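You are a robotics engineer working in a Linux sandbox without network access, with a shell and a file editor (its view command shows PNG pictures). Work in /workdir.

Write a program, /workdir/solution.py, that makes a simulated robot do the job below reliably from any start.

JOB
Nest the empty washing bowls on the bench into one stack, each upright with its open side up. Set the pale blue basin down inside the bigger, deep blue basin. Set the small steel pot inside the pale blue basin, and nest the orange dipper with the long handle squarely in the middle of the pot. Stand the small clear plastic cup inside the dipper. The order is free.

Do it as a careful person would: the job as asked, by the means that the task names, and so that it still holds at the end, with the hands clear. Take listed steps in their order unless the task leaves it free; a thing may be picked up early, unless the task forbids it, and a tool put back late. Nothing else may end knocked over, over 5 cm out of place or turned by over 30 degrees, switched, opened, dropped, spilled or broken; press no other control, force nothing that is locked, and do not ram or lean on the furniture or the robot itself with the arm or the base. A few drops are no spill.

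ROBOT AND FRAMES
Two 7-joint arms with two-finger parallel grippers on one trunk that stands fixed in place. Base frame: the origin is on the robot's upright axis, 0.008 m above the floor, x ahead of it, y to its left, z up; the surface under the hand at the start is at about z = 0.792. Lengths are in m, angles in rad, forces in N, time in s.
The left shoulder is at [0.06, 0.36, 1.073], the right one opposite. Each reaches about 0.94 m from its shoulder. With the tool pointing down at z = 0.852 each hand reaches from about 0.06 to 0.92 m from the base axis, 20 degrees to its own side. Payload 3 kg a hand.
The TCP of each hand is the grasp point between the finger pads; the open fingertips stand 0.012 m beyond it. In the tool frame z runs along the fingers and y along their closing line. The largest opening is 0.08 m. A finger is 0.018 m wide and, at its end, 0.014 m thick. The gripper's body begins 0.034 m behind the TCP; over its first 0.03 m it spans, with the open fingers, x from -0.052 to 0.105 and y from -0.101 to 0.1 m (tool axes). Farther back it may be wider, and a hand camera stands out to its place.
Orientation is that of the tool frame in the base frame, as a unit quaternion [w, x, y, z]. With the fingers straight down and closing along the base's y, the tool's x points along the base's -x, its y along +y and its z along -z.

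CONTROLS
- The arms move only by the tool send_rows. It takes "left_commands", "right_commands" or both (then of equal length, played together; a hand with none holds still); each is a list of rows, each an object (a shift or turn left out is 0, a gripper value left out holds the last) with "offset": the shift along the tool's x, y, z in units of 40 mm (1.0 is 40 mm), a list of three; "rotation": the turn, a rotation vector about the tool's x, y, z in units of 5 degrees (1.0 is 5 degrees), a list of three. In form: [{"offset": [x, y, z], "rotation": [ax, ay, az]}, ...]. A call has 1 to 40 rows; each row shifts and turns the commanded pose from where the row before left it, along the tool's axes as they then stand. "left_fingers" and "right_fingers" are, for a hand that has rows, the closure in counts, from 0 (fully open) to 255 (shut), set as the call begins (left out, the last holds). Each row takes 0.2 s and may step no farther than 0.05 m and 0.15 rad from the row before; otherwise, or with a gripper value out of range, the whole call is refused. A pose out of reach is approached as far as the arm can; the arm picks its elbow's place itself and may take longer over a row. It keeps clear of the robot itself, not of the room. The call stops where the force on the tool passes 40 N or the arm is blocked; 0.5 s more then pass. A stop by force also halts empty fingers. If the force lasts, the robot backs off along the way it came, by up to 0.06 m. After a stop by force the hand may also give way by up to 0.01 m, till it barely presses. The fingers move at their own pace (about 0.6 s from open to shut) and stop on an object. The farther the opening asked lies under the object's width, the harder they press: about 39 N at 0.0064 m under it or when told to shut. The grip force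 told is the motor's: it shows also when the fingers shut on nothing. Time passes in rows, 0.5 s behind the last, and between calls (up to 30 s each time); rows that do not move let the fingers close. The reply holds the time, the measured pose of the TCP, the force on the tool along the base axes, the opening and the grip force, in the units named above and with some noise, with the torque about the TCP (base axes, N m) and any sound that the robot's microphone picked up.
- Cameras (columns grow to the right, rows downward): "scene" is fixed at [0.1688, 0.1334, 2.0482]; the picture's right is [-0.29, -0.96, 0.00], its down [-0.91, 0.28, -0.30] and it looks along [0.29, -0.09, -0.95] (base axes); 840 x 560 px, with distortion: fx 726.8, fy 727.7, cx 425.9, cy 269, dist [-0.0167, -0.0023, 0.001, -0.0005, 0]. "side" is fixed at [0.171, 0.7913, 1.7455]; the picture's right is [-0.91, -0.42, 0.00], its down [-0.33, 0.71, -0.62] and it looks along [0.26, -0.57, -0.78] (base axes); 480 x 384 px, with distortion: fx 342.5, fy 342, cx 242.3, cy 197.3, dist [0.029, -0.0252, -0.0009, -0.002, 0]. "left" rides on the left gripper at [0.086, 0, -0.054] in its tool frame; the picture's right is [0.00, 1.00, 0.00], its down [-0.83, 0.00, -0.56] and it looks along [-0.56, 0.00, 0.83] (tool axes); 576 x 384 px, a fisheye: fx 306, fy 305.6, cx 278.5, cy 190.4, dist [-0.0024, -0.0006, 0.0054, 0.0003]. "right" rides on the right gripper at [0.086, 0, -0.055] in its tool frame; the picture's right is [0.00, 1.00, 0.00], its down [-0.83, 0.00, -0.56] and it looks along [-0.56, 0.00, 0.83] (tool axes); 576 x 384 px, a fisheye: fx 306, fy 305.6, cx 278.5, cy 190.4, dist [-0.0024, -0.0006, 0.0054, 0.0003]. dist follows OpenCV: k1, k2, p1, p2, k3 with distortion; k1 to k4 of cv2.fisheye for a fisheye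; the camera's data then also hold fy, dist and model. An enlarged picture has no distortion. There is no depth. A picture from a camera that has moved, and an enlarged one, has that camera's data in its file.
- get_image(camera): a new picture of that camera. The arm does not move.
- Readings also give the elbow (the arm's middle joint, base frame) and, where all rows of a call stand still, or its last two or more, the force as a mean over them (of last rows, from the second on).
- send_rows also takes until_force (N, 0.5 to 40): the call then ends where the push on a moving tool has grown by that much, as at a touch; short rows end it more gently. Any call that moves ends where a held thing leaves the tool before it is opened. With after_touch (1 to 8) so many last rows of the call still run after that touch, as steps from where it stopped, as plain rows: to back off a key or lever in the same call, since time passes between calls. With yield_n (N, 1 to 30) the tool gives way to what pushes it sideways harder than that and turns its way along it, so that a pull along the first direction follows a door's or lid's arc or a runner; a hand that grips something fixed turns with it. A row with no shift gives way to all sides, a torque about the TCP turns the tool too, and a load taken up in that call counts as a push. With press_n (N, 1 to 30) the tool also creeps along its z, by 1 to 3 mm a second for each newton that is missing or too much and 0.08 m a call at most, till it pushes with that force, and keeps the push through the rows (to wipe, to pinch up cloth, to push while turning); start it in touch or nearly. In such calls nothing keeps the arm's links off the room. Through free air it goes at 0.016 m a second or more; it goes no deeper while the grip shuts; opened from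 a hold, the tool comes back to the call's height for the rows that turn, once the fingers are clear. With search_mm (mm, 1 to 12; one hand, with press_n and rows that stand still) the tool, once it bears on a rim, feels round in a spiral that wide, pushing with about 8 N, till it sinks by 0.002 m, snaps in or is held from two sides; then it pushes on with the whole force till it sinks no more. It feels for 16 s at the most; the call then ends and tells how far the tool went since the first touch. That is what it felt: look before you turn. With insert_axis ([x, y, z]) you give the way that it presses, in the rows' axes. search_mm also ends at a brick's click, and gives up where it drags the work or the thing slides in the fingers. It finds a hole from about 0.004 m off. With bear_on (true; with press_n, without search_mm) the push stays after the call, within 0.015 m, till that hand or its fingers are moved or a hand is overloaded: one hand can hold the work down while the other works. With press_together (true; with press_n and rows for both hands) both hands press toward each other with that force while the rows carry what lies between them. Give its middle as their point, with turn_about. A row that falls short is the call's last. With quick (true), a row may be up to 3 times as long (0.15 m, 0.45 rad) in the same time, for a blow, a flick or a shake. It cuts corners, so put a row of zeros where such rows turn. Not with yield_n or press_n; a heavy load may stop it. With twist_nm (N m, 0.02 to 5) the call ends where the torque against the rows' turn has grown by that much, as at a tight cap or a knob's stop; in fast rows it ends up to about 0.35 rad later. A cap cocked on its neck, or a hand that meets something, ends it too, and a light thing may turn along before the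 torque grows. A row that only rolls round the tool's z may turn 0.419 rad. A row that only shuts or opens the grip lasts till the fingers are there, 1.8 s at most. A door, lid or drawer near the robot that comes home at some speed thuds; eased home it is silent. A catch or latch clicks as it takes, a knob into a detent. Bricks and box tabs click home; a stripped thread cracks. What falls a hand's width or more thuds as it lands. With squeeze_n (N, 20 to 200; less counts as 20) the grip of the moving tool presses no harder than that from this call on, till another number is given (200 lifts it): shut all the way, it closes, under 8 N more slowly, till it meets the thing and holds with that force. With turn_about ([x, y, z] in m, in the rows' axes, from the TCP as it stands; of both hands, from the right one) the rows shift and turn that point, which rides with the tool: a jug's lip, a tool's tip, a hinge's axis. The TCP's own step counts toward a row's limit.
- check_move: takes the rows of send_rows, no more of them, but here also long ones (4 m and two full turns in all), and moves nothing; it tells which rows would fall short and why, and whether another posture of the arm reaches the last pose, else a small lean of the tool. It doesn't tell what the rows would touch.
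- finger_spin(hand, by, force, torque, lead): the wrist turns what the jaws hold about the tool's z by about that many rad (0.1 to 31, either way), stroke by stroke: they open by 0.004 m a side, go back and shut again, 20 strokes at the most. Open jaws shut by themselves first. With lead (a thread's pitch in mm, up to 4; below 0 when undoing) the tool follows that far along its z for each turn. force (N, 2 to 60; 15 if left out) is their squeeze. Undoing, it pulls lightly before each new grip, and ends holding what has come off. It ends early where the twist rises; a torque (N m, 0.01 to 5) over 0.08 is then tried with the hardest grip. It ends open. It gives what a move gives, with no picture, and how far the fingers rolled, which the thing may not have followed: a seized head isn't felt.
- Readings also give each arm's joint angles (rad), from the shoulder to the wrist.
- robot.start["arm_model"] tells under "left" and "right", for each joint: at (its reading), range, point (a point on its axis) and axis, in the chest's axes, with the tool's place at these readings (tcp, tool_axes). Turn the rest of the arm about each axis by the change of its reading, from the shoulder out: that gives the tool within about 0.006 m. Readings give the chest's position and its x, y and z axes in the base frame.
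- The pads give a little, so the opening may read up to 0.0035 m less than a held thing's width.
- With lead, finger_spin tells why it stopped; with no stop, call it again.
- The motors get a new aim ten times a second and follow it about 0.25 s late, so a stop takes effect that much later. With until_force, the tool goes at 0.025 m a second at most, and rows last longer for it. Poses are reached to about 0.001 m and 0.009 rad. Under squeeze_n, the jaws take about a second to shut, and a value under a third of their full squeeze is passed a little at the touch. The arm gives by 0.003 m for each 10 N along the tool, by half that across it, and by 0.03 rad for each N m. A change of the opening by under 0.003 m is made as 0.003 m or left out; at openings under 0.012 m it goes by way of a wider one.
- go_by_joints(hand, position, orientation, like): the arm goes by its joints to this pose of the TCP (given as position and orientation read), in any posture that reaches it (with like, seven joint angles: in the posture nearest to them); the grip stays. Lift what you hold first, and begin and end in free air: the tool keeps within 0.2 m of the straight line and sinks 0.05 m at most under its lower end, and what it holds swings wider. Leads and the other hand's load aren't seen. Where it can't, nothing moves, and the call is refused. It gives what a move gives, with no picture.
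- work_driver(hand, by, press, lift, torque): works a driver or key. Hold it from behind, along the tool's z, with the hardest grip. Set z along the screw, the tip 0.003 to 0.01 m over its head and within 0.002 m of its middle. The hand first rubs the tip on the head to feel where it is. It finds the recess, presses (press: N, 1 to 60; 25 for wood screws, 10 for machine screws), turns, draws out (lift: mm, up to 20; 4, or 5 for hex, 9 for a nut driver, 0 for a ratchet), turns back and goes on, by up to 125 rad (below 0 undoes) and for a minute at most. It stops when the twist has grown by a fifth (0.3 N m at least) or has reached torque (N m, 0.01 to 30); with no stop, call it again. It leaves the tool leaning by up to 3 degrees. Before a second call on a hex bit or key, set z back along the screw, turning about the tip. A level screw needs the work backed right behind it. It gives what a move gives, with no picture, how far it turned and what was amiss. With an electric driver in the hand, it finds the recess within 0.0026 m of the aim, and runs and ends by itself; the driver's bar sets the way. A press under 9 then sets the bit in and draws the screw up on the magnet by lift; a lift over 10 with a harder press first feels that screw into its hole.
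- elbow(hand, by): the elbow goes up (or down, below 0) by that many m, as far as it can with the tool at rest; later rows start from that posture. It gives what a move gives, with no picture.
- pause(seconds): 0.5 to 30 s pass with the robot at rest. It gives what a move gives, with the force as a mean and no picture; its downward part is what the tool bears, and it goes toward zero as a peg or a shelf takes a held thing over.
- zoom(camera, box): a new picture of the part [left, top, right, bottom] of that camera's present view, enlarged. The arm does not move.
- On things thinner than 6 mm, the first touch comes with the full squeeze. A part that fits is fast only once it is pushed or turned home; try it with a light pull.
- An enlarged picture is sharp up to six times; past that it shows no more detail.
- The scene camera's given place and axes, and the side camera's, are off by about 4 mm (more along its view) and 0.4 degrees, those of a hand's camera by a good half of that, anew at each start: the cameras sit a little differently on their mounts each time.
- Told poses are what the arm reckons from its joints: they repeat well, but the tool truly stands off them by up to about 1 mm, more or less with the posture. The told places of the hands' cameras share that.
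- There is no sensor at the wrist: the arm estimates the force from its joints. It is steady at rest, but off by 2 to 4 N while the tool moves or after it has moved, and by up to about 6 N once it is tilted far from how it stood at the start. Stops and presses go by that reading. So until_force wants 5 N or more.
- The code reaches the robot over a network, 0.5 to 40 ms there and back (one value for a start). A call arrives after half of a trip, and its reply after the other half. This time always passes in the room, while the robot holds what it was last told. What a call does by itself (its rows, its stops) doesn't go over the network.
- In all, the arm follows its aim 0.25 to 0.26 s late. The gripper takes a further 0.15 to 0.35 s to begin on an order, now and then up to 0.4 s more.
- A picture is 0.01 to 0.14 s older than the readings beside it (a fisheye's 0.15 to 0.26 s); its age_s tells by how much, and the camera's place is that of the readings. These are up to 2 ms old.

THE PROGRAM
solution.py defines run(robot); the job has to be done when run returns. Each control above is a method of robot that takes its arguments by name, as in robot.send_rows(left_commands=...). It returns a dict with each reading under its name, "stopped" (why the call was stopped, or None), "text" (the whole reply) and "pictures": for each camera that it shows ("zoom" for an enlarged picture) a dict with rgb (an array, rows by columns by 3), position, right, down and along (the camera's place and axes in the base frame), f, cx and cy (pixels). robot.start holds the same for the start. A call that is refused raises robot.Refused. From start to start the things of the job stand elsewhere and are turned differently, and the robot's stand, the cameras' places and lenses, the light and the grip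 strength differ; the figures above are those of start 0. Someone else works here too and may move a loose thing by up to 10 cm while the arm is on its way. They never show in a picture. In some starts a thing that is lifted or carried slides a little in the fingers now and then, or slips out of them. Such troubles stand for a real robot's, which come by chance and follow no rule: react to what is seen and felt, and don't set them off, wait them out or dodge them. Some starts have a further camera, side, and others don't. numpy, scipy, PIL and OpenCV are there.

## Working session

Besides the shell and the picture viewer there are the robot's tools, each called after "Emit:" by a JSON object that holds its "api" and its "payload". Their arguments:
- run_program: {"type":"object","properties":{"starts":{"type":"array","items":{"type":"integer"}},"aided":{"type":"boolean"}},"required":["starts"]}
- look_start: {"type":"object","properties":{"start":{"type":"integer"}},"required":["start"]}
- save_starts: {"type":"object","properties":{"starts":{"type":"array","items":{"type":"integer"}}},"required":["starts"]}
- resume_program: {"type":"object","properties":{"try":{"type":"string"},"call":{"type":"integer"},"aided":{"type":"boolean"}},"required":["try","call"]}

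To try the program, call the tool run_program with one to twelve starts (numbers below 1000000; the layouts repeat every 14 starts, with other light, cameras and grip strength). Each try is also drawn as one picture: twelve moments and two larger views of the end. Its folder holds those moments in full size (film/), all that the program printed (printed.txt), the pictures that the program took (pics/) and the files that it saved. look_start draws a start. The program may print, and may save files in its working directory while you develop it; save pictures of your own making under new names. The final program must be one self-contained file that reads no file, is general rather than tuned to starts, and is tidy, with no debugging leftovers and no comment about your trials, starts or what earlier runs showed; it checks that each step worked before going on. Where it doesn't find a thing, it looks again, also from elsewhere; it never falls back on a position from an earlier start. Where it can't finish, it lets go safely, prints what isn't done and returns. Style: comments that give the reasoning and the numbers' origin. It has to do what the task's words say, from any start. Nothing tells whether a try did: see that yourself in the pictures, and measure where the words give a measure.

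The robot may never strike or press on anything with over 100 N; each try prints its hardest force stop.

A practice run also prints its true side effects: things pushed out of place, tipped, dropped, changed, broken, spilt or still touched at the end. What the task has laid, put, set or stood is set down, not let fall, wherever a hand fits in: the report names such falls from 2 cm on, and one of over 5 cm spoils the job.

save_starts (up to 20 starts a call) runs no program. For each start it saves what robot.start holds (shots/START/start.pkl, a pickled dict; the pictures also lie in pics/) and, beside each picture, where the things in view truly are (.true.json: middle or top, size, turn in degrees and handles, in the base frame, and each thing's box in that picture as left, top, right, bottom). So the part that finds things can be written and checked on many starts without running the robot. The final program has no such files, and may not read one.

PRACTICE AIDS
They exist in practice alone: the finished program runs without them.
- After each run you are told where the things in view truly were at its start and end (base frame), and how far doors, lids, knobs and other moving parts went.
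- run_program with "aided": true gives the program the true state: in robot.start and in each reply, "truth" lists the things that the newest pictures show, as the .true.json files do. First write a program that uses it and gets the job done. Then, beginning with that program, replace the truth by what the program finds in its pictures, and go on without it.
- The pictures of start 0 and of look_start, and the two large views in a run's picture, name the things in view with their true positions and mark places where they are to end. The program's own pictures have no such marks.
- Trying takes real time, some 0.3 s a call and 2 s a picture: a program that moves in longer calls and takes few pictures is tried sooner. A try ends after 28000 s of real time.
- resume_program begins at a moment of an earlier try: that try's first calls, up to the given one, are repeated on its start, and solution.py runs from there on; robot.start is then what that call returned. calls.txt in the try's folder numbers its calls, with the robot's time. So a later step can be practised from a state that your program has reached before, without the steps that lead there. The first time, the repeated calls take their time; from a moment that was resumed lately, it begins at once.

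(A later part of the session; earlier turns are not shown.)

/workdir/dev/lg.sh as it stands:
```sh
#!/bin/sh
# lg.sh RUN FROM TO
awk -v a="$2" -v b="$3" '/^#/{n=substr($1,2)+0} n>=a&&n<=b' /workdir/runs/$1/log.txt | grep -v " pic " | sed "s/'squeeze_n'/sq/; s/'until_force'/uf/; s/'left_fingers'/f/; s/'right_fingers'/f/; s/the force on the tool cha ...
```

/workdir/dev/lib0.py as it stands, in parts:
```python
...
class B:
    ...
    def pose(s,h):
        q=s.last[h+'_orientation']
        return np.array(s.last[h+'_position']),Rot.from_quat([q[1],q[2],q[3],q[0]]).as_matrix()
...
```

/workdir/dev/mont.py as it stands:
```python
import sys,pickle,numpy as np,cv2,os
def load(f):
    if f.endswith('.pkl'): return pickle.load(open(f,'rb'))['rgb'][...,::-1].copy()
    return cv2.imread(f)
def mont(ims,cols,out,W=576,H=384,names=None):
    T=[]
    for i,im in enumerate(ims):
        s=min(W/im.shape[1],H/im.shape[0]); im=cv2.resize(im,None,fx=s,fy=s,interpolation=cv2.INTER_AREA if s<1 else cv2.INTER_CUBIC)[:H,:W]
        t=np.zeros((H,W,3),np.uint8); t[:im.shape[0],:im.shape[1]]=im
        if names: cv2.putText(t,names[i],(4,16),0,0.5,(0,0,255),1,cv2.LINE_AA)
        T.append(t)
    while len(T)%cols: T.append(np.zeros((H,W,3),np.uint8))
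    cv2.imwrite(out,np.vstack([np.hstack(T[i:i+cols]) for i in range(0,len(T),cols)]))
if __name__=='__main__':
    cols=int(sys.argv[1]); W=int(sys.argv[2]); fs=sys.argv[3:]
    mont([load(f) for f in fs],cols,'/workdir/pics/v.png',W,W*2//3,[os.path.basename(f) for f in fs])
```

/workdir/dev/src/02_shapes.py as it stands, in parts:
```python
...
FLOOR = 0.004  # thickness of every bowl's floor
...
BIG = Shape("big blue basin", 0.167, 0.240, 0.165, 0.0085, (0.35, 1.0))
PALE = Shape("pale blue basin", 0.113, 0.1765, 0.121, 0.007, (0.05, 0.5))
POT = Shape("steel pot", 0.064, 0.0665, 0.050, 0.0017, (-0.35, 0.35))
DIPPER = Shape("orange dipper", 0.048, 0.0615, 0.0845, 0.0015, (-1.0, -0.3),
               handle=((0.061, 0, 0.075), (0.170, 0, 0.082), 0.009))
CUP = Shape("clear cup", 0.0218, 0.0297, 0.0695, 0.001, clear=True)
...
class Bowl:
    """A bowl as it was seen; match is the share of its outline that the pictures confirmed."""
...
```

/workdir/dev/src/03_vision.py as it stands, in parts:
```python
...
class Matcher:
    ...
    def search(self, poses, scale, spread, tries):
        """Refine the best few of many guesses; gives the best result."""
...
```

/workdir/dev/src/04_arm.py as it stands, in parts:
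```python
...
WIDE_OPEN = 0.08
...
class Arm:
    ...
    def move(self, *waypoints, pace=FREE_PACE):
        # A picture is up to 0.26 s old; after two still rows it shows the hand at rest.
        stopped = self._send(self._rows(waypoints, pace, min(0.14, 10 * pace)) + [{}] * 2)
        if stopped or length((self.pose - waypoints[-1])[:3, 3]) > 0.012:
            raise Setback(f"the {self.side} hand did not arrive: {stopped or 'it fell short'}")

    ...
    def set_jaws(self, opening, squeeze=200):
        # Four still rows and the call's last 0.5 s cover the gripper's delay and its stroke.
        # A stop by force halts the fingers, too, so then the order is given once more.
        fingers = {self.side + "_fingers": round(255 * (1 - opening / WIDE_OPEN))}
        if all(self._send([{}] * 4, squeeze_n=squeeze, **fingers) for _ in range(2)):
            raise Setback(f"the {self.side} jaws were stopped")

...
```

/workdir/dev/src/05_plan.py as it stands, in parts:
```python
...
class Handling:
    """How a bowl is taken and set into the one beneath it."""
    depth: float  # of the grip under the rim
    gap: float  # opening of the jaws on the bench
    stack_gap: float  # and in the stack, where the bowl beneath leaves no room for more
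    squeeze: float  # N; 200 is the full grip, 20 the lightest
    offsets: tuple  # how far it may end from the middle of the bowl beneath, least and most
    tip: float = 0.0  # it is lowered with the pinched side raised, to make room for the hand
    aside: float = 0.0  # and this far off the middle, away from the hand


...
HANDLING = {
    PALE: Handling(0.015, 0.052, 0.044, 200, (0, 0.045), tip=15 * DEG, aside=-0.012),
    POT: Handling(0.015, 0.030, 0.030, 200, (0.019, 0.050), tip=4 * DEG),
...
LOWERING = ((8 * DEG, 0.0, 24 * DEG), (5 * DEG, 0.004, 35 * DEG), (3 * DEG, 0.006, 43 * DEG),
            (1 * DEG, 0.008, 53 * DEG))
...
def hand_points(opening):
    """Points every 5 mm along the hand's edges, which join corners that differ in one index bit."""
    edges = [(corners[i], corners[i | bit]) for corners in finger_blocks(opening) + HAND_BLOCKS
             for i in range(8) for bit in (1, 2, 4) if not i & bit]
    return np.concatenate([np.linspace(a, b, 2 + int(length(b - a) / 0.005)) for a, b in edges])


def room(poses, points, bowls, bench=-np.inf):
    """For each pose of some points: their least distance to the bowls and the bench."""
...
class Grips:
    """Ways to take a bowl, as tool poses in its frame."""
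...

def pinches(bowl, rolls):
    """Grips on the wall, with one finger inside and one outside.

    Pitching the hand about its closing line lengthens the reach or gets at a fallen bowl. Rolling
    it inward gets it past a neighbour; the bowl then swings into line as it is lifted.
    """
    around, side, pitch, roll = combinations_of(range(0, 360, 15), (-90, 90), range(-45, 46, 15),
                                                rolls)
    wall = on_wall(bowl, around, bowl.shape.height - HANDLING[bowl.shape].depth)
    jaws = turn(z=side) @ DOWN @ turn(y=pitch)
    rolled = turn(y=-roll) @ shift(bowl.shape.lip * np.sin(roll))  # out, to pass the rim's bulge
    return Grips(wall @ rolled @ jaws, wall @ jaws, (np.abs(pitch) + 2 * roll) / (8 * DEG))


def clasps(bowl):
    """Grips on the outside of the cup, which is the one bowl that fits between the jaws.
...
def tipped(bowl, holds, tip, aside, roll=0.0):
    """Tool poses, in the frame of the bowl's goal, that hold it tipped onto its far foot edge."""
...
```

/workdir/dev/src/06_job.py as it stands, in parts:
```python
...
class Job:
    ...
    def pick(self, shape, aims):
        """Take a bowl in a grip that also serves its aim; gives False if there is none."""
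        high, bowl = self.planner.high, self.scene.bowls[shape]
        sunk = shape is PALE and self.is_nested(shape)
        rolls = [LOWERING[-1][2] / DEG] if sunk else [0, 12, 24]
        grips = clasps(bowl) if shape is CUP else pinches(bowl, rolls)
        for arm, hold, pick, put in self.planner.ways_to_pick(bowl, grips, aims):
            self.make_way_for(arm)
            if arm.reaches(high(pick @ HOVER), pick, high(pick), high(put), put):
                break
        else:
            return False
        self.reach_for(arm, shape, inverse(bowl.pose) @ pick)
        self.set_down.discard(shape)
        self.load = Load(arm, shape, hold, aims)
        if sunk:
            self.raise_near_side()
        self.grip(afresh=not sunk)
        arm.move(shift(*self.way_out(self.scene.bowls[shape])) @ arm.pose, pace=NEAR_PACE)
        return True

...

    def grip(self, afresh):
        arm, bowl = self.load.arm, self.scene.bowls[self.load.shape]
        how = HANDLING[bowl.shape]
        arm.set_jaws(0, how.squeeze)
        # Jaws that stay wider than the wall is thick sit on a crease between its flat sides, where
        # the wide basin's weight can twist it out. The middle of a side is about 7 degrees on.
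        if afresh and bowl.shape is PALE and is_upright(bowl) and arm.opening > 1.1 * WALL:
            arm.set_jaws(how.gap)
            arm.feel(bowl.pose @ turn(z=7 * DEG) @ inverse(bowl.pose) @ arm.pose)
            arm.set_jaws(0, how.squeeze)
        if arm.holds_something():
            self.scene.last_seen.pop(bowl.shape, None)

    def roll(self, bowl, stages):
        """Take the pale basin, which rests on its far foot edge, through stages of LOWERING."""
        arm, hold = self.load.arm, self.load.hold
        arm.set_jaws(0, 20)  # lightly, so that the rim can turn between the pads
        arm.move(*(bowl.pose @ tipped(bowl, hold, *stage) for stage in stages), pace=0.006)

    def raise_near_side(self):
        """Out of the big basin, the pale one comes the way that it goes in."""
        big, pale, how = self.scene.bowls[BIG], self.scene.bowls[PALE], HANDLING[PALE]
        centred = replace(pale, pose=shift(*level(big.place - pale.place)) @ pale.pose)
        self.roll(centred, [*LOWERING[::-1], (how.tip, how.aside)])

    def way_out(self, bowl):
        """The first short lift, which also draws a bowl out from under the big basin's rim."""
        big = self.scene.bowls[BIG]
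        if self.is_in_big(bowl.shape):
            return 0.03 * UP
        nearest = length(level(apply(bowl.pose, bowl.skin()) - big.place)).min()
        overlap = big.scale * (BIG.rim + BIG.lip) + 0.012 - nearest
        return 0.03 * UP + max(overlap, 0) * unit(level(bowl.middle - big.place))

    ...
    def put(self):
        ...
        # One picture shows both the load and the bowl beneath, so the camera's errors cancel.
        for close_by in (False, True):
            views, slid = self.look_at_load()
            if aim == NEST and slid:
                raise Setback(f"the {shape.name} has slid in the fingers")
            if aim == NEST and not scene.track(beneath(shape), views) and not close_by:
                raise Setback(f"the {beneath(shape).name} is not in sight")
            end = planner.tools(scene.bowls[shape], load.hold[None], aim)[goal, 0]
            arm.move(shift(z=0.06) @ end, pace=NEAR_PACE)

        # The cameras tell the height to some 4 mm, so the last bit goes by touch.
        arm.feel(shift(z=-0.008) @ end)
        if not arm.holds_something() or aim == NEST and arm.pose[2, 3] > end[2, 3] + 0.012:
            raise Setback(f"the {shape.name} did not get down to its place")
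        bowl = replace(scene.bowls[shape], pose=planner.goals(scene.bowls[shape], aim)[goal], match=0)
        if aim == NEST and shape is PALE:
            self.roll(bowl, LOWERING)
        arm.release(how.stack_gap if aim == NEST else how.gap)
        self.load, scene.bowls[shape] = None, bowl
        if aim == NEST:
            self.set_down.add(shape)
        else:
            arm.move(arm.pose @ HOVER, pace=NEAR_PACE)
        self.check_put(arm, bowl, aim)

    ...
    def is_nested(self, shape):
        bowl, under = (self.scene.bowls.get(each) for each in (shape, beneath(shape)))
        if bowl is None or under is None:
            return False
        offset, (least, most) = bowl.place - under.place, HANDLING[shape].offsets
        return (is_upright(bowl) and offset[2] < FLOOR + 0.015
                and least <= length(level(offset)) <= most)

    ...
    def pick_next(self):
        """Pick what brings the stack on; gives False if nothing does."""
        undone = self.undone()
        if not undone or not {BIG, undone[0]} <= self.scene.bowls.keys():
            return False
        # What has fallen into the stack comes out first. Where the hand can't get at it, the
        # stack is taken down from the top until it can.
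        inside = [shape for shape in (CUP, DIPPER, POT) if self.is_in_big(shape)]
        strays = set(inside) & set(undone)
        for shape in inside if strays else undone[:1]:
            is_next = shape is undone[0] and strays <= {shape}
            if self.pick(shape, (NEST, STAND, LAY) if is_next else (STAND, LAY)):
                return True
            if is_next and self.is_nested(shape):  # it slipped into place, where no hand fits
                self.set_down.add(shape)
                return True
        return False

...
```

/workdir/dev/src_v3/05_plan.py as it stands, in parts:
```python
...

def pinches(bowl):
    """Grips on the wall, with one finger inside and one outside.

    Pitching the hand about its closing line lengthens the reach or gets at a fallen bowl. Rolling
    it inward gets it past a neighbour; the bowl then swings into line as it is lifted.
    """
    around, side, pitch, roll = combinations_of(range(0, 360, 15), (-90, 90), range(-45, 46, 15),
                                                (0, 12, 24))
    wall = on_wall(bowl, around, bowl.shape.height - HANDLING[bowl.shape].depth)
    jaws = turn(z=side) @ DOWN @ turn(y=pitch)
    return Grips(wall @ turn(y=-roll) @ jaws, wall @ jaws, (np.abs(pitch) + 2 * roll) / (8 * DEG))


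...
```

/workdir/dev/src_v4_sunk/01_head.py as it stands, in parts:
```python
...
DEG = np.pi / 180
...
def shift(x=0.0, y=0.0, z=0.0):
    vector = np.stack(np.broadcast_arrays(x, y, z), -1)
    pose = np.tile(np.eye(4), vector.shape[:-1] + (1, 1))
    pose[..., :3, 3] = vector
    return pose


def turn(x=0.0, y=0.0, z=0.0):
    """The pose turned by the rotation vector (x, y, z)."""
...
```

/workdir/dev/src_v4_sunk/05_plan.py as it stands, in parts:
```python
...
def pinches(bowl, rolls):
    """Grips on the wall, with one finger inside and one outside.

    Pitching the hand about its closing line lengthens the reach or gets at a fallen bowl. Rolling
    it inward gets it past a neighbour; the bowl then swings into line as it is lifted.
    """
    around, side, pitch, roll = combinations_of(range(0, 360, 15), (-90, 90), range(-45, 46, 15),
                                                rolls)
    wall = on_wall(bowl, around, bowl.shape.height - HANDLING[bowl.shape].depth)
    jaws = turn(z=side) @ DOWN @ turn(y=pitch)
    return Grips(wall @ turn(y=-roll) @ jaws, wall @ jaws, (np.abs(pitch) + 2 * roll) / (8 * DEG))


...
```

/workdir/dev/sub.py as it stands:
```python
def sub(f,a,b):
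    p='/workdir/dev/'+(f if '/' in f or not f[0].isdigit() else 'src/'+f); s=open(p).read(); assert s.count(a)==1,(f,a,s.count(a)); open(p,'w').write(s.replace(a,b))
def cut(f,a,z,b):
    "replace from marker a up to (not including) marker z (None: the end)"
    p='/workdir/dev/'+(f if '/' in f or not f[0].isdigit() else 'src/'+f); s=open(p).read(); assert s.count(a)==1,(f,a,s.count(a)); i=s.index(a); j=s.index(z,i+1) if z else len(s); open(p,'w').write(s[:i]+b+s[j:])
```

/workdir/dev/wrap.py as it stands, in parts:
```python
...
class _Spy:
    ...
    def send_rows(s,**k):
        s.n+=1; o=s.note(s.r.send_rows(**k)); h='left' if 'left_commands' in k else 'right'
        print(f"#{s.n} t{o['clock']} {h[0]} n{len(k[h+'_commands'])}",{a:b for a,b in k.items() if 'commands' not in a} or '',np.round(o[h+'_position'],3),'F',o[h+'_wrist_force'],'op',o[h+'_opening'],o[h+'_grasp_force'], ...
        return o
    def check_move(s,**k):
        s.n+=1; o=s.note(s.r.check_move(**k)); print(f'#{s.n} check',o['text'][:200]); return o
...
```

```bash
cd /workdir && grep -n "fell short" -B6 -A3 runs/038_start5/log.txt | grep -v " pic " | cut -c1-170 | head -40; echo ......; grep -n "not where it was" -B12 runs/038_start5/log.txt | grep -v " pic " | cut -c1-170 | head -20
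```

```text
61-#40 t71.9 l n7  [0.482 0.11  1.054] F [0.0, -0.3, -0.2] op 0.0043 31.2  J [ 0.1 -0.3  0.5]
64-    look_at_load pale b at [0.607 0.145 0.907] tilt 14.7 s 0.989 m 0.58 | err [0.7 2.  2.9] truetilt 14 tcp r,z 0.1627 0.1100 (0.4s)
65-    track big bl at [0.615 0.145 0.81 ] tilt 0.0 s 0.999 m 0.70 | err [ 0.3 -3.4  1.7] truetilt 0 (0.3s)
66-#43 t74.3 l n3  [0.505 0.093 1.078] F [2.3, -0.8, -1.1] op 0.0035 31.7  J [ 0.1 -0.2  0.5]
67:Looking again: the left hand did not arrive: it fell short
70-    look_at_load pale b at [0.651 0.104 0.949] tilt 10.4 s 0.989 m 0.59 | err [ 2.2 -6.   1.1] truetilt 9 tcp r,z 0.1619 0.1092 (0.4s)
......
199-#132 check every row is in reach
200-    PICK clear cup left az 0 z [-0. -0. -1.] x [ 0.  1. -0.] rel [-0. -0. -1.]
201-#133 t245.0 l n4 {'squeeze_n': 200, 'left_fingers': 0} [0.358 0.579 1.158] F [1.5, -1.3, 0.4] op 0.08 0.1  J [ 0.  -0.7 -0.7]
202-#134 t247.3 l n9  [0.559 0.478 1.089] F [-0.5, -0.2, 0.8] op 0.08 0.0  J [ 0.3 -0.1 -0.5]
204-    track clear  at [0.558 0.479 0.807] tilt 0.0 s 0.997 m 0.80 | err [-0.1  0.  -1. ] truetilt 0 (0.2s)
205-#136 t250.9 l n14  [0.558 0.479 0.922] F [1.1, -0.8, 0.9] op 0.08 0.0  J [ 0.3  0.1 -0.5]
207-    search    clear  at [0.558 0.48  0.809] tilt 0.0 s 0.997 m 0.45 | err [91.5 26.6  1.4] truetilt 0 (0.3s)
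208-    track clear  at [0.558 0.479 0.807] tilt 0.0 s 0.997 m 0.80 | err [91.9 26.  -1. ] truetilt 0 (0.6s)
209-#138 t252.7 l n3  [0.558 0.48  0.923] F [0.7, -1.0, 0.7] op 0.08 0.1  J [ 0.3  0.1 -0.5]
210-    shows clear cup 0.07 (0.0s)
211:Looking again: the clear cup is not where it was
```

```bash
cd /workdir && dev/lg.sh 038_start5 24 52; grep -n "^4[0-4]\b" runs/038_start5/calls.txt | cut -c1-400
```

```text
#24 t55.0 l n5 [ 0.435 -0.28 0.946] F [1.2, -0.8, -1.2] op 0.0031 31.5 J [0.6 0.7 0.6]
 look_at_load pale b at [ 0.592 -0.321 0.841] tilt 1.1 s 0.989 m 0.66 | err [ 0.7 -3.3 2.9] truetilt 1 tcp r,z 0.1618 0.1051 (0.4s)
#27 check every row is in reach
#28 t60.0 l n20 [0.455 0.146 1.116] F [1.7, -1.7, -1.2] op 0.0031 30.5 J [ 0.2 -0.5 0.3]
 look_at_load pale b at [0.614 0.143 1.007] tilt 2.0 s 0.989 m 0.61 | err [ 1.6 -2.1 -0.5] truetilt 0 tcp r,z 0.1616 0.1061 (0.4s)
 track big bl at [0.615 0.146 0.81 ] tilt 0.0 s 0.999 m 0.66 | err [-0.1 -1.8 1.7] truetilt 0 (0.3s)
#31 t61.8 l n3 [0.467 0.146 1.082] F [0.4, 0.2, -1.7] op 0.0031 30.8 J [ 0.2 -0.4 0.3]
#32 t63.2 l n4 {sq: 200, f: 169} [0.479 0.147 1.047] F [1.6, 0.0, 0.2] op 0.0269 0.0 J [ 0.2 -0.3 0.3]
#33 t65.7 l n4 {sq: 200, f: 255} [0.479 0.147 1.048] F [0.7, -0.6, 1.1] op 0.0047 30.7 J [ 0.2 -0.3 0.3]
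Looking again: the left hand did not arrive: forced
 look_at_load pale b at [0.59 0.148 0.889] tilt 21.4 s 0.989 m 0.55 | err [1. 0. 4.3] truetilt 21 tcp r,z 0.1614 0.1069 (0.4s)
#36 check every row is in reach
#37 t69.1 l n12 [0.458 0.104 1.116] F [1.0, 0.2, -0.5] op 0.0043 31.4 J [ 0.1 -0.5 0.6]
 look_at_load pale b at [0.619 0.15 1.009] tilt 2.9 s 0.989 m 0.66 | err [2.7 1.4 1.2] truetilt 3 tcp r,z 0.1643 0.1118 (0.4s)
 track big bl at [0.615 0.146 0.809] tilt 0.0 s 0.999 m 0.67 | err [-0.2 -1.9 0.8] truetilt 0 (0.3s)
#40 t71.9 l n7 [0.482 0.11 1.054] F [0.0, -0.3, -0.2] op 0.0043 31.2 J [ 0.1 -0.3 0.5]
 look_at_load pale b at [0.607 0.145 0.907] tilt 14.7 s 0.989 m 0.58 | err [0.7 2. 2.9] truetilt 14 tcp r,z 0.1627 0.1100 (0.4s)
 track big bl at [0.615 0.145 0.81 ] tilt 0.0 s 0.999 m 0.70 | err [ 0.3 -3.4 1.7] truetilt 0 (0.3s)
#43 t74.3 l n3 [0.505 0.093 1.078] F [2.3, -0.8, -1.1] op 0.0035 31.7 J [ 0.1 -0.2 0.5]
Looking again: the left hand did not arrive: it fell short
 look_at_load pale b at [0.651 0.104 0.949] tilt 10.4 s 0.989 m 0.59 | err [ 2.2 -6. 1.1] truetilt 9 tcp r,z 0.1619 0.1092 (0.4s)
#46 check every row is in reach
#47 t77.5 l n10 [0.459 0.103 1.119] F [1.2, -3.0, -1.7] op 0.0035 30.7 J [ 0.1 -0.4 0.5]
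 look_at_load pale b at [0.616 0.15 1.013] tilt 1.8 s 0.989 m 0.65 | err [ 1.2 -2. 1.6] truetilt 2 tcp r,z 0.1618 0.1085 (0.3s)
 track big bl at [0.616 0.147 0.809] tilt 0.0 s 0.999 m 0.66 | err [ 1.2 -1. 1. ] truetilt 0 (0.3s)
#50 t80.5 l n8 [0.484 0.111 1.049] F [-0.6, -0.3, -1.1] op 0.0035 30.9 J [ 0.1 -0.2 0.5]
 look_at_load pale b at [0.606 0.14 0.902] tilt 16.0 s 0.989 m 0.54 | err [ 0.3 -3.7 2.2] truetilt 15 tcp r,z 0.1604 0.1069 (0.4s)
 track big bl at [0.615 0.145 0.809] tilt 0.0 s 0.999 m 0.70 | err [ 0.3 -2.7 1.5] truetilt 0 (0.3s)
40:40 71.9 s send_rows
41:41 71.9 s get_image
42:42 72.0 s get_image
43:43 74.3 s send_rows
44:44 74.3 s get_image
```

```bash
cd /workdir && dev/lg.sh 038_start52 56 90
```

```text
#56 t121.4 l n3 [0.672 0.412 0.954] F [2.1, -0.5, 0.9] op 0.052 0.0 J [-0.1 0.2 -0. ]
 shows pale blue basin 0.64 (0.0s)
#57 t124.9 l n13 {uf: 6} [0.692 0.421 0.912] F [-0.9, 0.0, 0.6] op 0.052 0.0 STOP stopped in row 13 (left hand): TOUCH
#58 t125.7 l n1 {uf: 6} [0.693 0.421 0.91 ] F [-2.0, -2.3, 2.5] op 0.052 0.2 J [-0.1 0.4 -0.1]
#59 t127.8 l n4 {sq: 20, f: 255} [0.692 0.421 0.911] F [0.6, 2.0, 4.7] op 0.043 17.7 J [-0.1 0.4 -0. ]
#60 t132.1 l n19 [0.665 0.411 0.974] F [-0.6, 1.7, 1.1] op 0.0155 17.7 J [-0.3 0.4 0.2]
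#61 t133.4 l n4 {sq: 200, f: 255} [0.665 0.411 0.974] F [-0.6, 1.7, 1.1] op 0.0151 37.3 J [-0.3 0.4 0.2]
#62 t135.0 l n5 [0.665 0.411 1.003] F [-0.4, 1.2, 0.3] op 0.0145 36.8 J [-0.3 0.3 0.3]
 look_at_load pale b at [0.559 0.357 0.845] tilt 19.4 s 0.988 m 0.57 | err [3.8 0.5 9. ] truetilt 19 tcp r,z 0.1650 0.1093 (0.4s)
#65 check every row is in reach
#66 t138.3 l n11 [0.685 0.435 1.11 ] F [-1.4, 0.5, -2.9] op 0.0139 37.1 J [-0.3 0.7 0.2]
 look_at_load pale b at [0.621 0.389 0.924] tilt 32.5 s 0.988 m 0.62 | err [ 1.5 -0.5 2.3] truetilt 32 tcp r,z 0.1659 0.1152 (0.6s)
Looking again: the pale blue basin has slid in the fingers
 look_at_load pale b at [0.62 0.39 0.924] tilt 32.5 s 0.988 m 0.63 | err [1. 0.5 1.8] truetilt 32 tcp r,z 0.1661 0.1157 (0.4s)
#71 check every row is in reach
#72 t140.5 l n15 [0.684 0.435 1.176] F [-0.6, 2.0, -1.2] op 0.0139 37.3 J [-0.3 0.9 0.2]
Looking again: the left hand did not arrive: it fell short
 look_at_load pale b at [0.623 0.389 0.988] tilt 33.2 s 0.988 m 0.74 | err [ 1.4 -1.4 0.6] truetilt 32 tcp r,z 0.1668 0.1166 (0.4s)
#75 check every row is in reach
#76 t141.9 l n14 [0.684 0.436 1.177] F [-1.2, 3.2, -2.2] op 0.0139 37.7 J [-0.3 0.9 0.2]
Looking again: the left hand did not arrive: it fell short
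 look_at_load pale b at [0.622 0.389 0.989] tilt 32.9 s 0.988 m 0.73 | err [ 1.3 -2.5 0.7] truetilt 32 tcp r,z 0.1674 0.1169 (0.4s)
#79 check every row is in reach
#80 t143.2 l n25 [0.684 0.436 1.177] F [-0.7, 1.5, -2.2] op 0.0139 36.8 J [-0.3 0.9 0.2]
Looking again: the left hand did not arrive: it fell short
 look_at_load pale b at [0.623 0.389 0.988] tilt 33.1 s 0.988 m 0.72 | err [ 1.3 -2.2 0.2] truetilt 33 tcp r,z 0.1674 0.1169 (0.4s)
#83 check every row is in reach
#84 t144.6 l n25 [0.684 0.436 1.177] F [-0.5, 1.6, -1.2] op 0.0139 37.0 J [-0.3 0.9 0.2]
Looking again: the left hand did not arrive: it fell short
 look_at_load pale b at [0.622 0.389 0.989] tilt 32.9 s 0.988 m 0.73 | err [ 1.6 -2. 0.5] truetilt 33 tcp r,z 0.1674 0.1169 (0.4s)
#87 t152.7 l n40 {uf: 6} [0.682 0.435 1.047] F [0.7, 1.9, 0.7] op 0.0139 37.3 STOP stopped in row 35 (left hand): TOUCH
#88 t155.5 l n40 {uf: 6} [0.682 0.435 1.011] F [1.0, 2.8, 3.3] op 0.0141 36.8 STOP stopped in row 12 (left hand): TOUCH
#89 t158.3 l n4 {sq: 200, f: 89} [0.682 0.435 1.011] F [0.5, 1.9, -0.4] op 0.052 0.8 J [-0.3 0.7 0.2]
Looking again: no place for the pale blue basin is within reach
#90 t160.4 l n8 [0.68 0.434 1.08 ] F [-1.0, 2.5, 0.2] op 0.0519 0.1 J [-0.3 0.6 0.2]
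```

```bash
cd /workdir && cat > solution.py <<'E'
def run(robot):
    print(robot.start['text'][:1200])
E
```

```text
(no output)
```

Emit:
{"api": "resume_program", "payload": {"try": "038_start5", "call": 43}}

```text
start 5: the program ran to its end; ended at 74 s after 0 calls; force stops 0; side effects: pale basin is still touched; picture: runs/039_start5/film.png
truly, at the start (base frame, m): pale blue basin middle [0.593, -0.322, 0.874], turned -96.0 degrees; big blue basin middle [0.615, 0.148, 0.897], turned -96.0 degrees; steel pot middle [0.391, -0.149, 0.834], turned -96.0 degrees; orange water dipper middle [0.359, -0.43, 0.854], turned -96.0 degrees; clear dosing cup middle [0.558, 0.479, 0.843], turned -52.0 degrees
truly, at the end (base frame, m): pale blue basin middle [0.656, 0.119, 1.012], turned -70.0 degrees; big blue basin middle [0.615, 0.148, 0.897], turned -96.0 degrees; steel pot middle [0.391, -0.149, 0.834], turned -96.0 degrees; orange water dipper middle [0.359, -0.43, 0.854], turned -96.0 degrees; clear dosing cup middle [0.558, 0.479, 0.843], turned -52.0 degrees; sponge middle [0.513, -0.766, 0.824]
clock: 74.3
left_position: [0.5048, 0.0937, 1.0779]
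left_orientation: [0.122, 0.627, 0.76, 0.123]
left_wrist_force: [2.3, -0.8, -1.1]
left_mean force: [2.23, -0.85, -1.12]
left_torque: [0.09, 0.71, 0.12]
left_opening: 0.0035
left_grasp_force: 31.5
left_joint angles: [0.115, -0.236, 0.457, 2.377, -0.171, 0.709, -0.689]
left_elbow: [0.0538, 0.3237, 1.398]
right_position: [0.3586, -0.5806, 1.1608]
right_orientation: [0.173, -0.559, 0.802, 0.123]
right_wrist_force: [-0.1, -0.8, -1.0]
right_mean force: [-0.13, -0.76, -1.14]
right_torque: [0.12, 0.11, 0.1]
right_opening: 0.08
right_grasp_force: 0.0
right_joint angles: [-0.042, -0.634, -0.635, 2.342, 0.059, 1.431, -1.791]
right_elbow: [-0.075, -0.4028, 1.3671]
left joints allow a turn about the tool's z of: [2.967, -3.491]
chest position: [0.0001, -0.0002, 1.0729]
chest axes: [[1.0, 0.0, -0.0001], [0.0, 1.0, 0.0], [0.0001, 0.0, 1.0]]
```

```bash
cd /workdir && python -c "
import pickle,glob,numpy as np
s=pickle.load(open('shots/0/start.pkl','rb')); print(s['arm_model']['left']['range'], s['arm_model']['left']['at'])
for n in (29,34,38,41,44,48,51):
    p=pickle.load(open(f'runs/038_start5/v{n:03d}.pkl','rb'))['state']; print(n,p['left_position'],p['left_orientation'],p['left_joint angles'])
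"; dev/lg.sh 038_start5 53 60; grep -c "fell short" runs/03[0-7]*/log.txt | grep -v ":0"
```

```text
[[-2.86234, 2.86234], [-1.72788, 1.72788], [-2.86234, 2.86234], [0.10472, 3.03687], [-2.86234, 2.86234], [-0.57596, 3.12414], [-3.64774, 2.07694]] [0.38467, -0.22026, 0.13823, 1.76854, 0.02967, 1.59087, 0.52028]
29 [0.4549, 0.146, 1.1164] [0.149, 0.696, 0.684, 0.159] [0.223, -0.541, 0.314, 2.594, -0.101, 0.691, -0.998]
34 [0.4788, 0.1472, 1.0476] [0.052, 0.714, 0.693, 0.083] [0.218, -0.286, 0.279, 2.48, -0.066, 0.789, -1.066]
38 [0.458, 0.1037, 1.1157] [0.145, 0.604, 0.746, 0.238] [0.087, -0.471, 0.567, 2.491, -0.318, 0.757, -0.52]
41 [0.4819, 0.1103, 1.0543] [0.079, 0.617, 0.775, 0.115] [0.115, -0.258, 0.461, 2.431, -0.145, 0.766, -0.677]
44 [0.5048, 0.0933, 1.078] [0.122, 0.627, 0.76, 0.122] [0.115, -0.236, 0.457, 2.377, -0.171, 0.709, -0.689]
48 [0.4592, 0.1026, 1.1186] [0.111, 0.593, 0.767, 0.219] [0.106, -0.426, 0.546, 2.423, -0.286, 0.866, -0.515]
51 [0.484, 0.111, 1.049] [0.041, 0.611, 0.784, 0.101] [0.117, -0.208, 0.454, 2.374, -0.134, 0.859, -0.674]
#53 t83.2 l n3 [0.484 0.111 1.047] F [0.2, 0.1, -0.4] op 0.0035 31.2 J [ 0.1 -0.2 0.5]
#54 t87.1 l n17 {uf: 6} [0.484 0.111 0.981] F [-0.6, -0.2, 2.1] op 0.0035 31.1 J [ 0.1 -0.1 0.5]
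#55 t88.4 l n4 {sq: 20, f: 255} [0.483 0.111 0.981] F [-1.3, -0.1, 1.3] op 0.0035 18.6 J [ 0.1 -0.1 0.5]
#56 t92.2 l n16 [0.472 0.107 0.929] F [-0.3, 0.7, 7.3] op 0.0324 19.8 J [0. 0.2 0.4]
#57 t93.5 l n4 {sq: 200, f: 115} [0.47 0.108 0.924] F [-0.9, 0.1, -0.6] op 0.0445 0.0 J [0. 0.3 0.4]
 PUT pale blue basin nest
#58 t96.8 l n14 [0.469 0.108 1.09 ] F [-0.1, 0.8, 0.6] op 0.0445 0.1 J [0. 0. 0.4]
#59 t100.0 l n13 [0.587 0.072 1.09 ] F [0.2, 1.0, 1.5] op 0.0445 0.0 J [0.2 0.3 0.4]
#60 t101.7 l n4 {sq: 200, f: 0} [0.587 0.072 1.09 ] F [0.2, 1.1, 1.4] op 0.08 0.1 J [0.2 0.3 0.4]
```

```bash
cd /workdir && cat > solution.py <<'E'
def run(robot):
    print(robot.start['left_position'])
    for rows in ([{}]*3,[{'offset':[0.05,0,0.05]},{},{}],[{'rotation':[0.5,0,0]},{},{}],[{'rotation':[-1,0,0]},{},{}],[{'rotation':[-1,0,0]},{},{}]):
        print(robot.check_move(left_commands=rows)['text'][:200])
        o=robot.send_rows(left_commands=rows); print(o['left_position'],o['left_orientation'],o['stopped'],o['left_joint angles'])
E
ls runs/038_start5; head -c 600 runs/038_start5/calls.txt
```

```text
calls.txt
film
film.png
log.txt
pics
printed.txt
solution.py
v004.pkl
v006.pkl
v010.pkl
v012.pkl
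v018.pkl
v020.pkl
v025.pkl
v026.pkl
v029.pkl
v030.pkl
v034.pkl
v035.pkl
v038.pkl
v039.pkl
v041.pkl
v042.pkl
v044.pkl
v045.pkl
v048.pkl
v049.pkl
v051.pkl
v052.pkl
v061.pkl
v063.pkl
v065.pkl
v067.pkl
v071.pkl
v073.pkl
v079.pkl
v081.pkl
v086.pkl
v089.pkl
v091.pkl
v099.pkl
v101.pkl
v107.pkl
v109.pkl
v114.pkl
v117.pkl
v119.pkl
v127.pkl
v129.pkl
v135.pkl
v137.pkl
v141.pkl
v143.pkl
v147.pkl
v149.pkl
v155.pkl
v157.pkl
v162.pkl
v165.pkl
v167.pkl
v174.pkl
v176.pkl
1 3.4 s send_rows
2 4.5 s go_by_joints
3 8.2 s send_rows
4 8.2 s get_image
5 11.6 s send_rows
6 11.7 s get_image
7 15.6 s send_rows
8 17.0 s go_by_joints
9 20.7 s send_rows
10 20.8 s get_image
11 24.2 s send_rows
12 24.2 s get_image
13 34.5 s send_rows
14 35.7 s go_by_joints
15 35.7 s check_move
16 37.4 s send_rows
17 43.4 s send_rows
18 43.4 s get_image
19 46.6 s send_rows
20 46.6 s get_image
21 48.1 s send_rows
22 51.3 s send_rows
23 53.5 s send_rows
24 55.0 s send_rows
25 55.0 s get_image
26 55.1 s get_image
27 55.4 s check_move
28 60.0 s send_rows
29 60.0 s get_image
30 60.1 s get_image
31
```

Emit:
{"api": "resume_program", "payload": {"try": "038_start5", "call": 42}}

```text
start 5: the program ran to its end; ended at 78 s after 10 calls; force stops 1, the hardest at 92 N; side effects: pale basin is still touched; picture: runs/040_start5/film.png
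truly, at the start (base frame, m): pale blue basin middle [0.593, -0.322, 0.874], turned -96.0 degrees; big blue basin middle [0.615, 0.148, 0.897], turned -96.0 degrees; steel pot middle [0.391, -0.149, 0.834], turned -96.0 degrees; orange water dipper middle [0.359, -0.43, 0.854], turned -96.0 degrees; clear dosing cup middle [0.558, 0.479, 0.843], turned -52.0 degrees
truly, at the end (base frame, m): pale blue basin middle [0.662, 0.125, 1.035], turned -70.0 degrees; big blue basin middle [0.615, 0.148, 0.897], turned -96.0 degrees; steel pot middle [0.391, -0.149, 0.834], turned -96.0 degrees; orange water dipper middle [0.359, -0.43, 0.854], turned -96.0 degrees; clear dosing cup middle [0.558, 0.479, 0.843], turned -52.0 degrees; sponge middle [0.513, -0.766, 0.824]
[0.4822, 0.1104, 1.0542]
every row is in reach
[0.5033, 0.0952, 1.0807] [0.118, 0.628, 0.76, 0.122] stopped in row 2 (left hand): the force on the tool passed its limit at 92 N (the readings are from after the stop); the commanded pose is now the measured one [0.119, -0.244, 0.452, 2.377, -0.162, 0.724, -0.702]
every row is in reach
[0.5034, 0.0974, 1.0796] [0.121, 0.628, 0.758, 0.127] None [0.115, -0.25, 0.454, 2.388, -0.175, 0.71, -0.693]
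every row is in reach
[0.5039, 0.0981, 1.0793] [0.11, 0.629, 0.762, 0.11] None [0.126, -0.237, 0.436, 2.368, -0.133, 0.744, -0.731]
every row is in reach
[0.5029, 0.0979, 1.0788] [0.137, 0.624, 0.756, 0.142] None [0.106, -0.264, 0.464, 2.414, -0.215, 0.663, -0.656]
every row is in reach
[0.5035, 0.0974, 1.0789] [0.165, 0.618, 0.749, 0.174] None [0.073, -0.284, 0.501, 2.452, -0.314, 0.588, -0.564]
```

```bash
cd /workdir/dev && cat > t21.py <<'E'
from ds import *
np.set_printoptions(suppress=True,precision=3,linewidth=200)
big=Bowl(BIG,np.eye(4)); pale=Bowl(PALE,shift(z=FLOOR))
g=pinches(pale,[0]); k=np.argmin(g.costs); hold=g.holds[k]
for tip in (0,3,8):
  for aside in (0.008,0.015,0.025):
    print(tip,aside,[ (r,round(float(room(pale.pose@tipped(pale,hold,tip*DEG,aside,r*DEG)[None],hand_points(.025),[big])[0]),3)) for r in (20,24,30,35,40,45,53)])
E
python t21.py
```

```text
0 0.008 [(20, -0.007), (24, -0.002), (30, -0.0), (35, -0.006), (40, -0.01), (45, -0.003), (53, 0.011)]
0 0.015 [(20, -0.001), (24, -0.0), (30, -0.006), (35, -0.01), (40, -0.01), (45, -0.0), (53, 0.014)]
0 0.025 [(20, -0.006), (24, -0.01), (30, -0.01), (35, -0.006), (40, -0.002), (45, 0.007), (53, 0.021)]
3 0.008 [(20, -0.002), (24, -0.008), (30, -0.007), (35, 0.001), (40, 0.009), (45, 0.018), (53, 0.031)]
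3 0.015 [(20, -0.006), (24, -0.009), (30, -0.007), (35, 0.002), (40, 0.011), (45, 0.02), (53, 0.035)]
3 0.025 [(20, -0.009), (24, -0.007), (30, -0.001), (35, 0.008), (40, 0.017), (45, 0.026), (53, 0.041)]
8 0.008 [(20, 0.008), (24, 0.015), (30, 0.026), (35, 0.035), (40, 0.043), (45, 0.052), (53, 0.055)]
8 0.015 [(20, 0.009), (24, 0.017), (30, 0.028), (35, 0.037), (40, 0.046), (45, 0.055), (53, 0.062)]
8 0.025 [(20, 0.015), (24, 0.022), (30, 0.033), (35, 0.042), (40, 0.051), (45, 0.061), (53, 0.071)]
```

```bash
cd /workdir && dev/lg.sh 037_start33 20 42; grep -l "FELL" runs/03[1-7]*/log.txt | while read f; do echo "$f $(grep FELL $f | cut -c9-50 | tr '\n' '|')"; done
```

```text
 track pale b at [ 0.593 -0.323 0.811] tilt 0.0 s 0.994 m 0.69 | err [ 0.3 -1.4 2.5] truetilt 0 (0.4s)
#21 t48.2 l n3 [ 0.416 -0.276 0.961] F [-2.2, -0.3, 3.0] op 0.044 0.0 J [0.6 0.6 0.6]
 shows pale blue basin 0.66 (0.0s)
#22 t51.4 l n13 {uf: 6} [ 0.436 -0.281 0.916] F [-1.9, -0.4, 1.4] op 0.044 0.1 J [0.6 0.7 0.5]
#23 t53.3 l n4 {sq: 200, f: 255} [ 0.436 -0.281 0.916] F [-1.5, -1.0, 2.8] op 0.003 29.2 J [0.6 0.7 0.5]
#24 t54.8 l n5 [ 0.436 -0.281 0.946] F [-0.5, 0.1, 0.6] op 0.003 28.9 J [0.6 0.7 0.6]
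 look_at_load pale b at [ 0.593 -0.319 0.842] tilt 0.6 s 0.994 m 0.65 | err [ 1.4 -2.6 4.2] truetilt 1 tcp r,z 0.1622 0.1036 (0.3s)
#27 check every row is in reach
#28 t59.7 l n20 [0.453 0.143 1.116] F [-1.6, -0.5, -0.4] op 0.003 29.2 J [ 0.2 -0.5 0.3]
 look_at_load pale b at [0.614 0.141 1.008] tilt 2.7 s 0.994 m 0.58 | err [ 1.9 -3.9 -0.7] truetilt 0 tcp r,z 0.1622 0.1052 (0.3s)
 track big bl at [0.615 0.148 0.808] tilt 0.0 s 1.001 m 0.63 | err [ 0.1 0.2 -0.1] truetilt 0 (0.3s)
#31 t62.4 l n8 [0.478 0.146 1.048] F [-2.6, 0.6, -0.2] op 0.003 28.8 J [ 0.2 -0.3 0.3]
 look_at_load pale b at [0.608 0.149 0.907] tilt 14.6 s 0.994 m 0.57 | err [ 1.6 -6.4 2.4] truetilt 14 tcp r,z 0.1612 0.1037 (0.3s)
 search big bl at [0.616 0.149 0.809] tilt 0.0 s 1.001 m 0.62 | err [1.1 0.8 0.9] truetilt 0 (0.3s)
 track big bl at [0.616 0.149 0.809] tilt 0.0 s 1.001 m 0.62 | err [1.1 0.8 0.9] truetilt 0 (0.6s)
#34 t64.8 l n3 [0.48 0.145 1.048] F [-1.2, 0.2, 2.5] op 0.0 0.0 STOP stopped in row 3 (left hand): the held thing left the tool; the commanded pose is now the m
Looking again: the left hand did not arrive: stopped in row 3 (left hand): the held thing left the tool; the commanded pose is now the measured one
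 look_at_load SETBACK the pale blue basin is not in the fingers
Looking again: the pale blue basin is not in the fingers
#35 t65.3 l n5 [0.48 0.145 1.058] F [-1.1, 0.0, 1.1] op 0.0 20.8 STOP stopped in row 1 (left hand): the held thing left the tool; the commanded pose is now the 
Looking again: the left hand did not arrive: stopped in row 1 (left hand): the held thing left the tool; the commanded pose is now the measured one
#36 t66.8 l n5 [0.48 0.145 1.09 ] F [-1.4, -0.5, 0.8] op 0.0 21.4 J [ 0.2 -0.3 0.3]
#37 t70.6 l n16 [0.449 0.55 1.194] F [-0.1, -1.0, -1.0] op 0.0 21.3 J [-0.3 -0.2 -0.1]
#38 t72.5 l n4 {sq: 200, f: 0} [0.449 0.55 1.194] F [-0.2, -1.1, -1.0] op 0.0798 0.1 J [-0.3 -0.2 -0.1]
#40 t75.8 l n14 [0.451 0.15 1.194] F [-0.6, 0.2, -0.3] op 0.0798 0.1 J [ 0. -0.2 0.4]
#42 t79.6 l n16 [0.36 0.58 1.158] F [-0.8, 0.8, 2.0] op 0.0798 0.0 J [ 0.1 -0.7 -0.7]
runs/034_start33/log.txt #55 FELL basin tilt 0 r 0.02 up 0.07 m 0.7|
runs/034_start55/log.txt #104 FELL dipper tilt 30 r 0.74 up 0.04 m |#137 FELL dipper tilt 0 r 0.44 up 0.05 m 0|
runs/034_start58/log.txt #104 FELL dipper tilt 30 r 0.60 up 0.04 m |
runs/036_start33/log.txt #49 FELL basin tilt 0 r 0.02 up 0.07 m 0.7|
runs/036_start5/log.txt #49 FELL basin tilt 0 r 0.01 up 0.07 m 0.7|
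runs/036_start52/log.txt #55 FELL basin tilt 0 r 0.02 up 0.07 m 0.7|
runs/037_start33/log.txt #61 FELL basin tilt 0 r 0.02 up 0.07 m 0.7|
runs/037_start68/log.txt #154 FELL cup tilt 84 r 0.34 up 0.03 m 0.5|
```

```bash
cd /workdir && cat > dev/t22.py <<'E'
import glob,re,numpy as np,collections
D=collections.defaultdict(list)
for f in glob.glob('/workdir/runs/03[0-7]*/log.txt'):
    L=[l for l in open(f) if ' pic ' not in l and 'search' not in l]
    for i,l in enumerate(L):
        if 'until_force' in l and i>4 and 'look_at_load' in L[i-3] and L[i-4].startswith('#') and L[i-1].startswith('#'):
            p=[np.array(re.search(r'\[([^\]]*)\]',x).group(1).split(),float) for x in (L[i-4],L[i-1],l)]
            D[L[i-3].split()[1]].append([np.hypot(*(p[1]-p[0])[:2]),abs(p[1]-p[0])[2],p[0][2]-p[2][2]])
np.set_printoptions(suppress=True,precision=1)
for k,v in D.items(): v=np.array(v)*1000; print(k,len(v),'xy',np.percentile(v[:,0],[50,90,100]),'z',np.percentile(v[:,1],[50,90,100]),'drop',np.percentile(v[:,2],[0,10,50,100]))
E
python dev/t22.py
```

```text
pale 25 xy [2.  4.  4.1] z [2.  6.6 9. ] drop [15.  65.4 69.  76. ]
steel 28 xy [1.4 3.  4.2] z [1. 2. 2.] drop [57. 59. 62. 67.]
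orange 28 xy [1.4 2.2 3. ] z [1.  1.3 2. ] drop [57.  58.  59.5 64. ]
clear 27 xy [1.  2.  2.2] z [0. 2. 2.] drop [57.  58.6 60.  66. ]
```

```bash
cd /workdir/dev && rm -rf src_v5_sunk && cp -r src src_v5_sunk && python - <<'E'
from sub import *
sub('06_job.py','''        sunk = shape is PALE and self.is_nested(shape)
        rolls = [LOWERING[-1][2] / DEG] if sunk else [0, 12, 24]
        grips = clasps(bowl) if shape is CUP else pinches(bowl, rolls)
''','''        grips = clasps(bowl) if shape is CUP else pinches(bowl)
''')
sub('06_job.py','''        if sunk:
            self.raise_near_side()
        self.grip(afresh=not sunk)
''','''        self.grip()
''')
sub('06_job.py','def grip(self, afresh):','def grip(self):')
sub('06_job.py','if afresh and bowl.shape is PALE','if bowl.shape is PALE')
cut('06_job.py','    def roll(self, bowl, stages):','    def way_out','')
sub('06_job.py','''            self.roll(bowl, LOWERING)
''','''            arm.set_jaws(0, 20)  # lightly, so that the rim can turn between the pads
            arm.move(*(bowl.pose @ tipped(bowl, load.hold, *stage) for stage in LOWERING), pace=0.006)
''')
sub('06_job.py','shift(z=0.06) @ end','shift(z=how.halt) @ end')
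sub('06_job.py','''            if is_next and self.is_nested(shape):  # it slipped into place, where no hand fits
''','''            if is_next and self.is_nested(shape):
                print(f"The {shape.name} has slipped into its place, where no hand can take it again.")
''')
sub('05_plan.py','def pinches(bowl, rolls):','def pinches(bowl):')
sub('05_plan.py','''                                                rolls)''','''                                                (0, 12, 24))''')
sub('05_plan.py','''    rolled = turn(y=-roll) @ shift(bowl.shape.lip * np.sin(roll))  # out, to pass the rim's bulge
    return Grips(wall @ rolled @ jaws,''','''    return Grips(wall @ turn(y=-roll) @ jaws,''')
sub('05_plan.py','''    tip: float = 0.0  # it''','''    halt: float  # how far over its place it stops for a last look: low, so a slip does no harm
    tip: float = 0.0  # it''')
cut('05_plan.py','    PALE: Handling(','}','''    PALE: Handling(0.015, 0.044, 0.044, 200, (0, 0.045), 0.01, tip=15 * DEG, aside=-0.012),
    POT: Handling(0.015, 0.030, 0.030, 200, (0.019, 0.050), 0.016, tip=4 * DEG),
    DIPPER: Handling(0.015, 0.030, 0.026, 200, (0, 0.008), POT.height + 0.01),
    CUP: Handling(0.004, WIDE_OPEN, 0.066, 20, (0, 0.028), 0.016),
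''')
E
grep -n "PALE: Handling" ../runs/037_start33/solution.py; cd ..; dev/build.sh wrap
```

```text
800:    PALE: Handling(0.016, 0.044, 0.044, 200, (0, 0.045), tip=15.5 * DEG, aside=-0.013),
```

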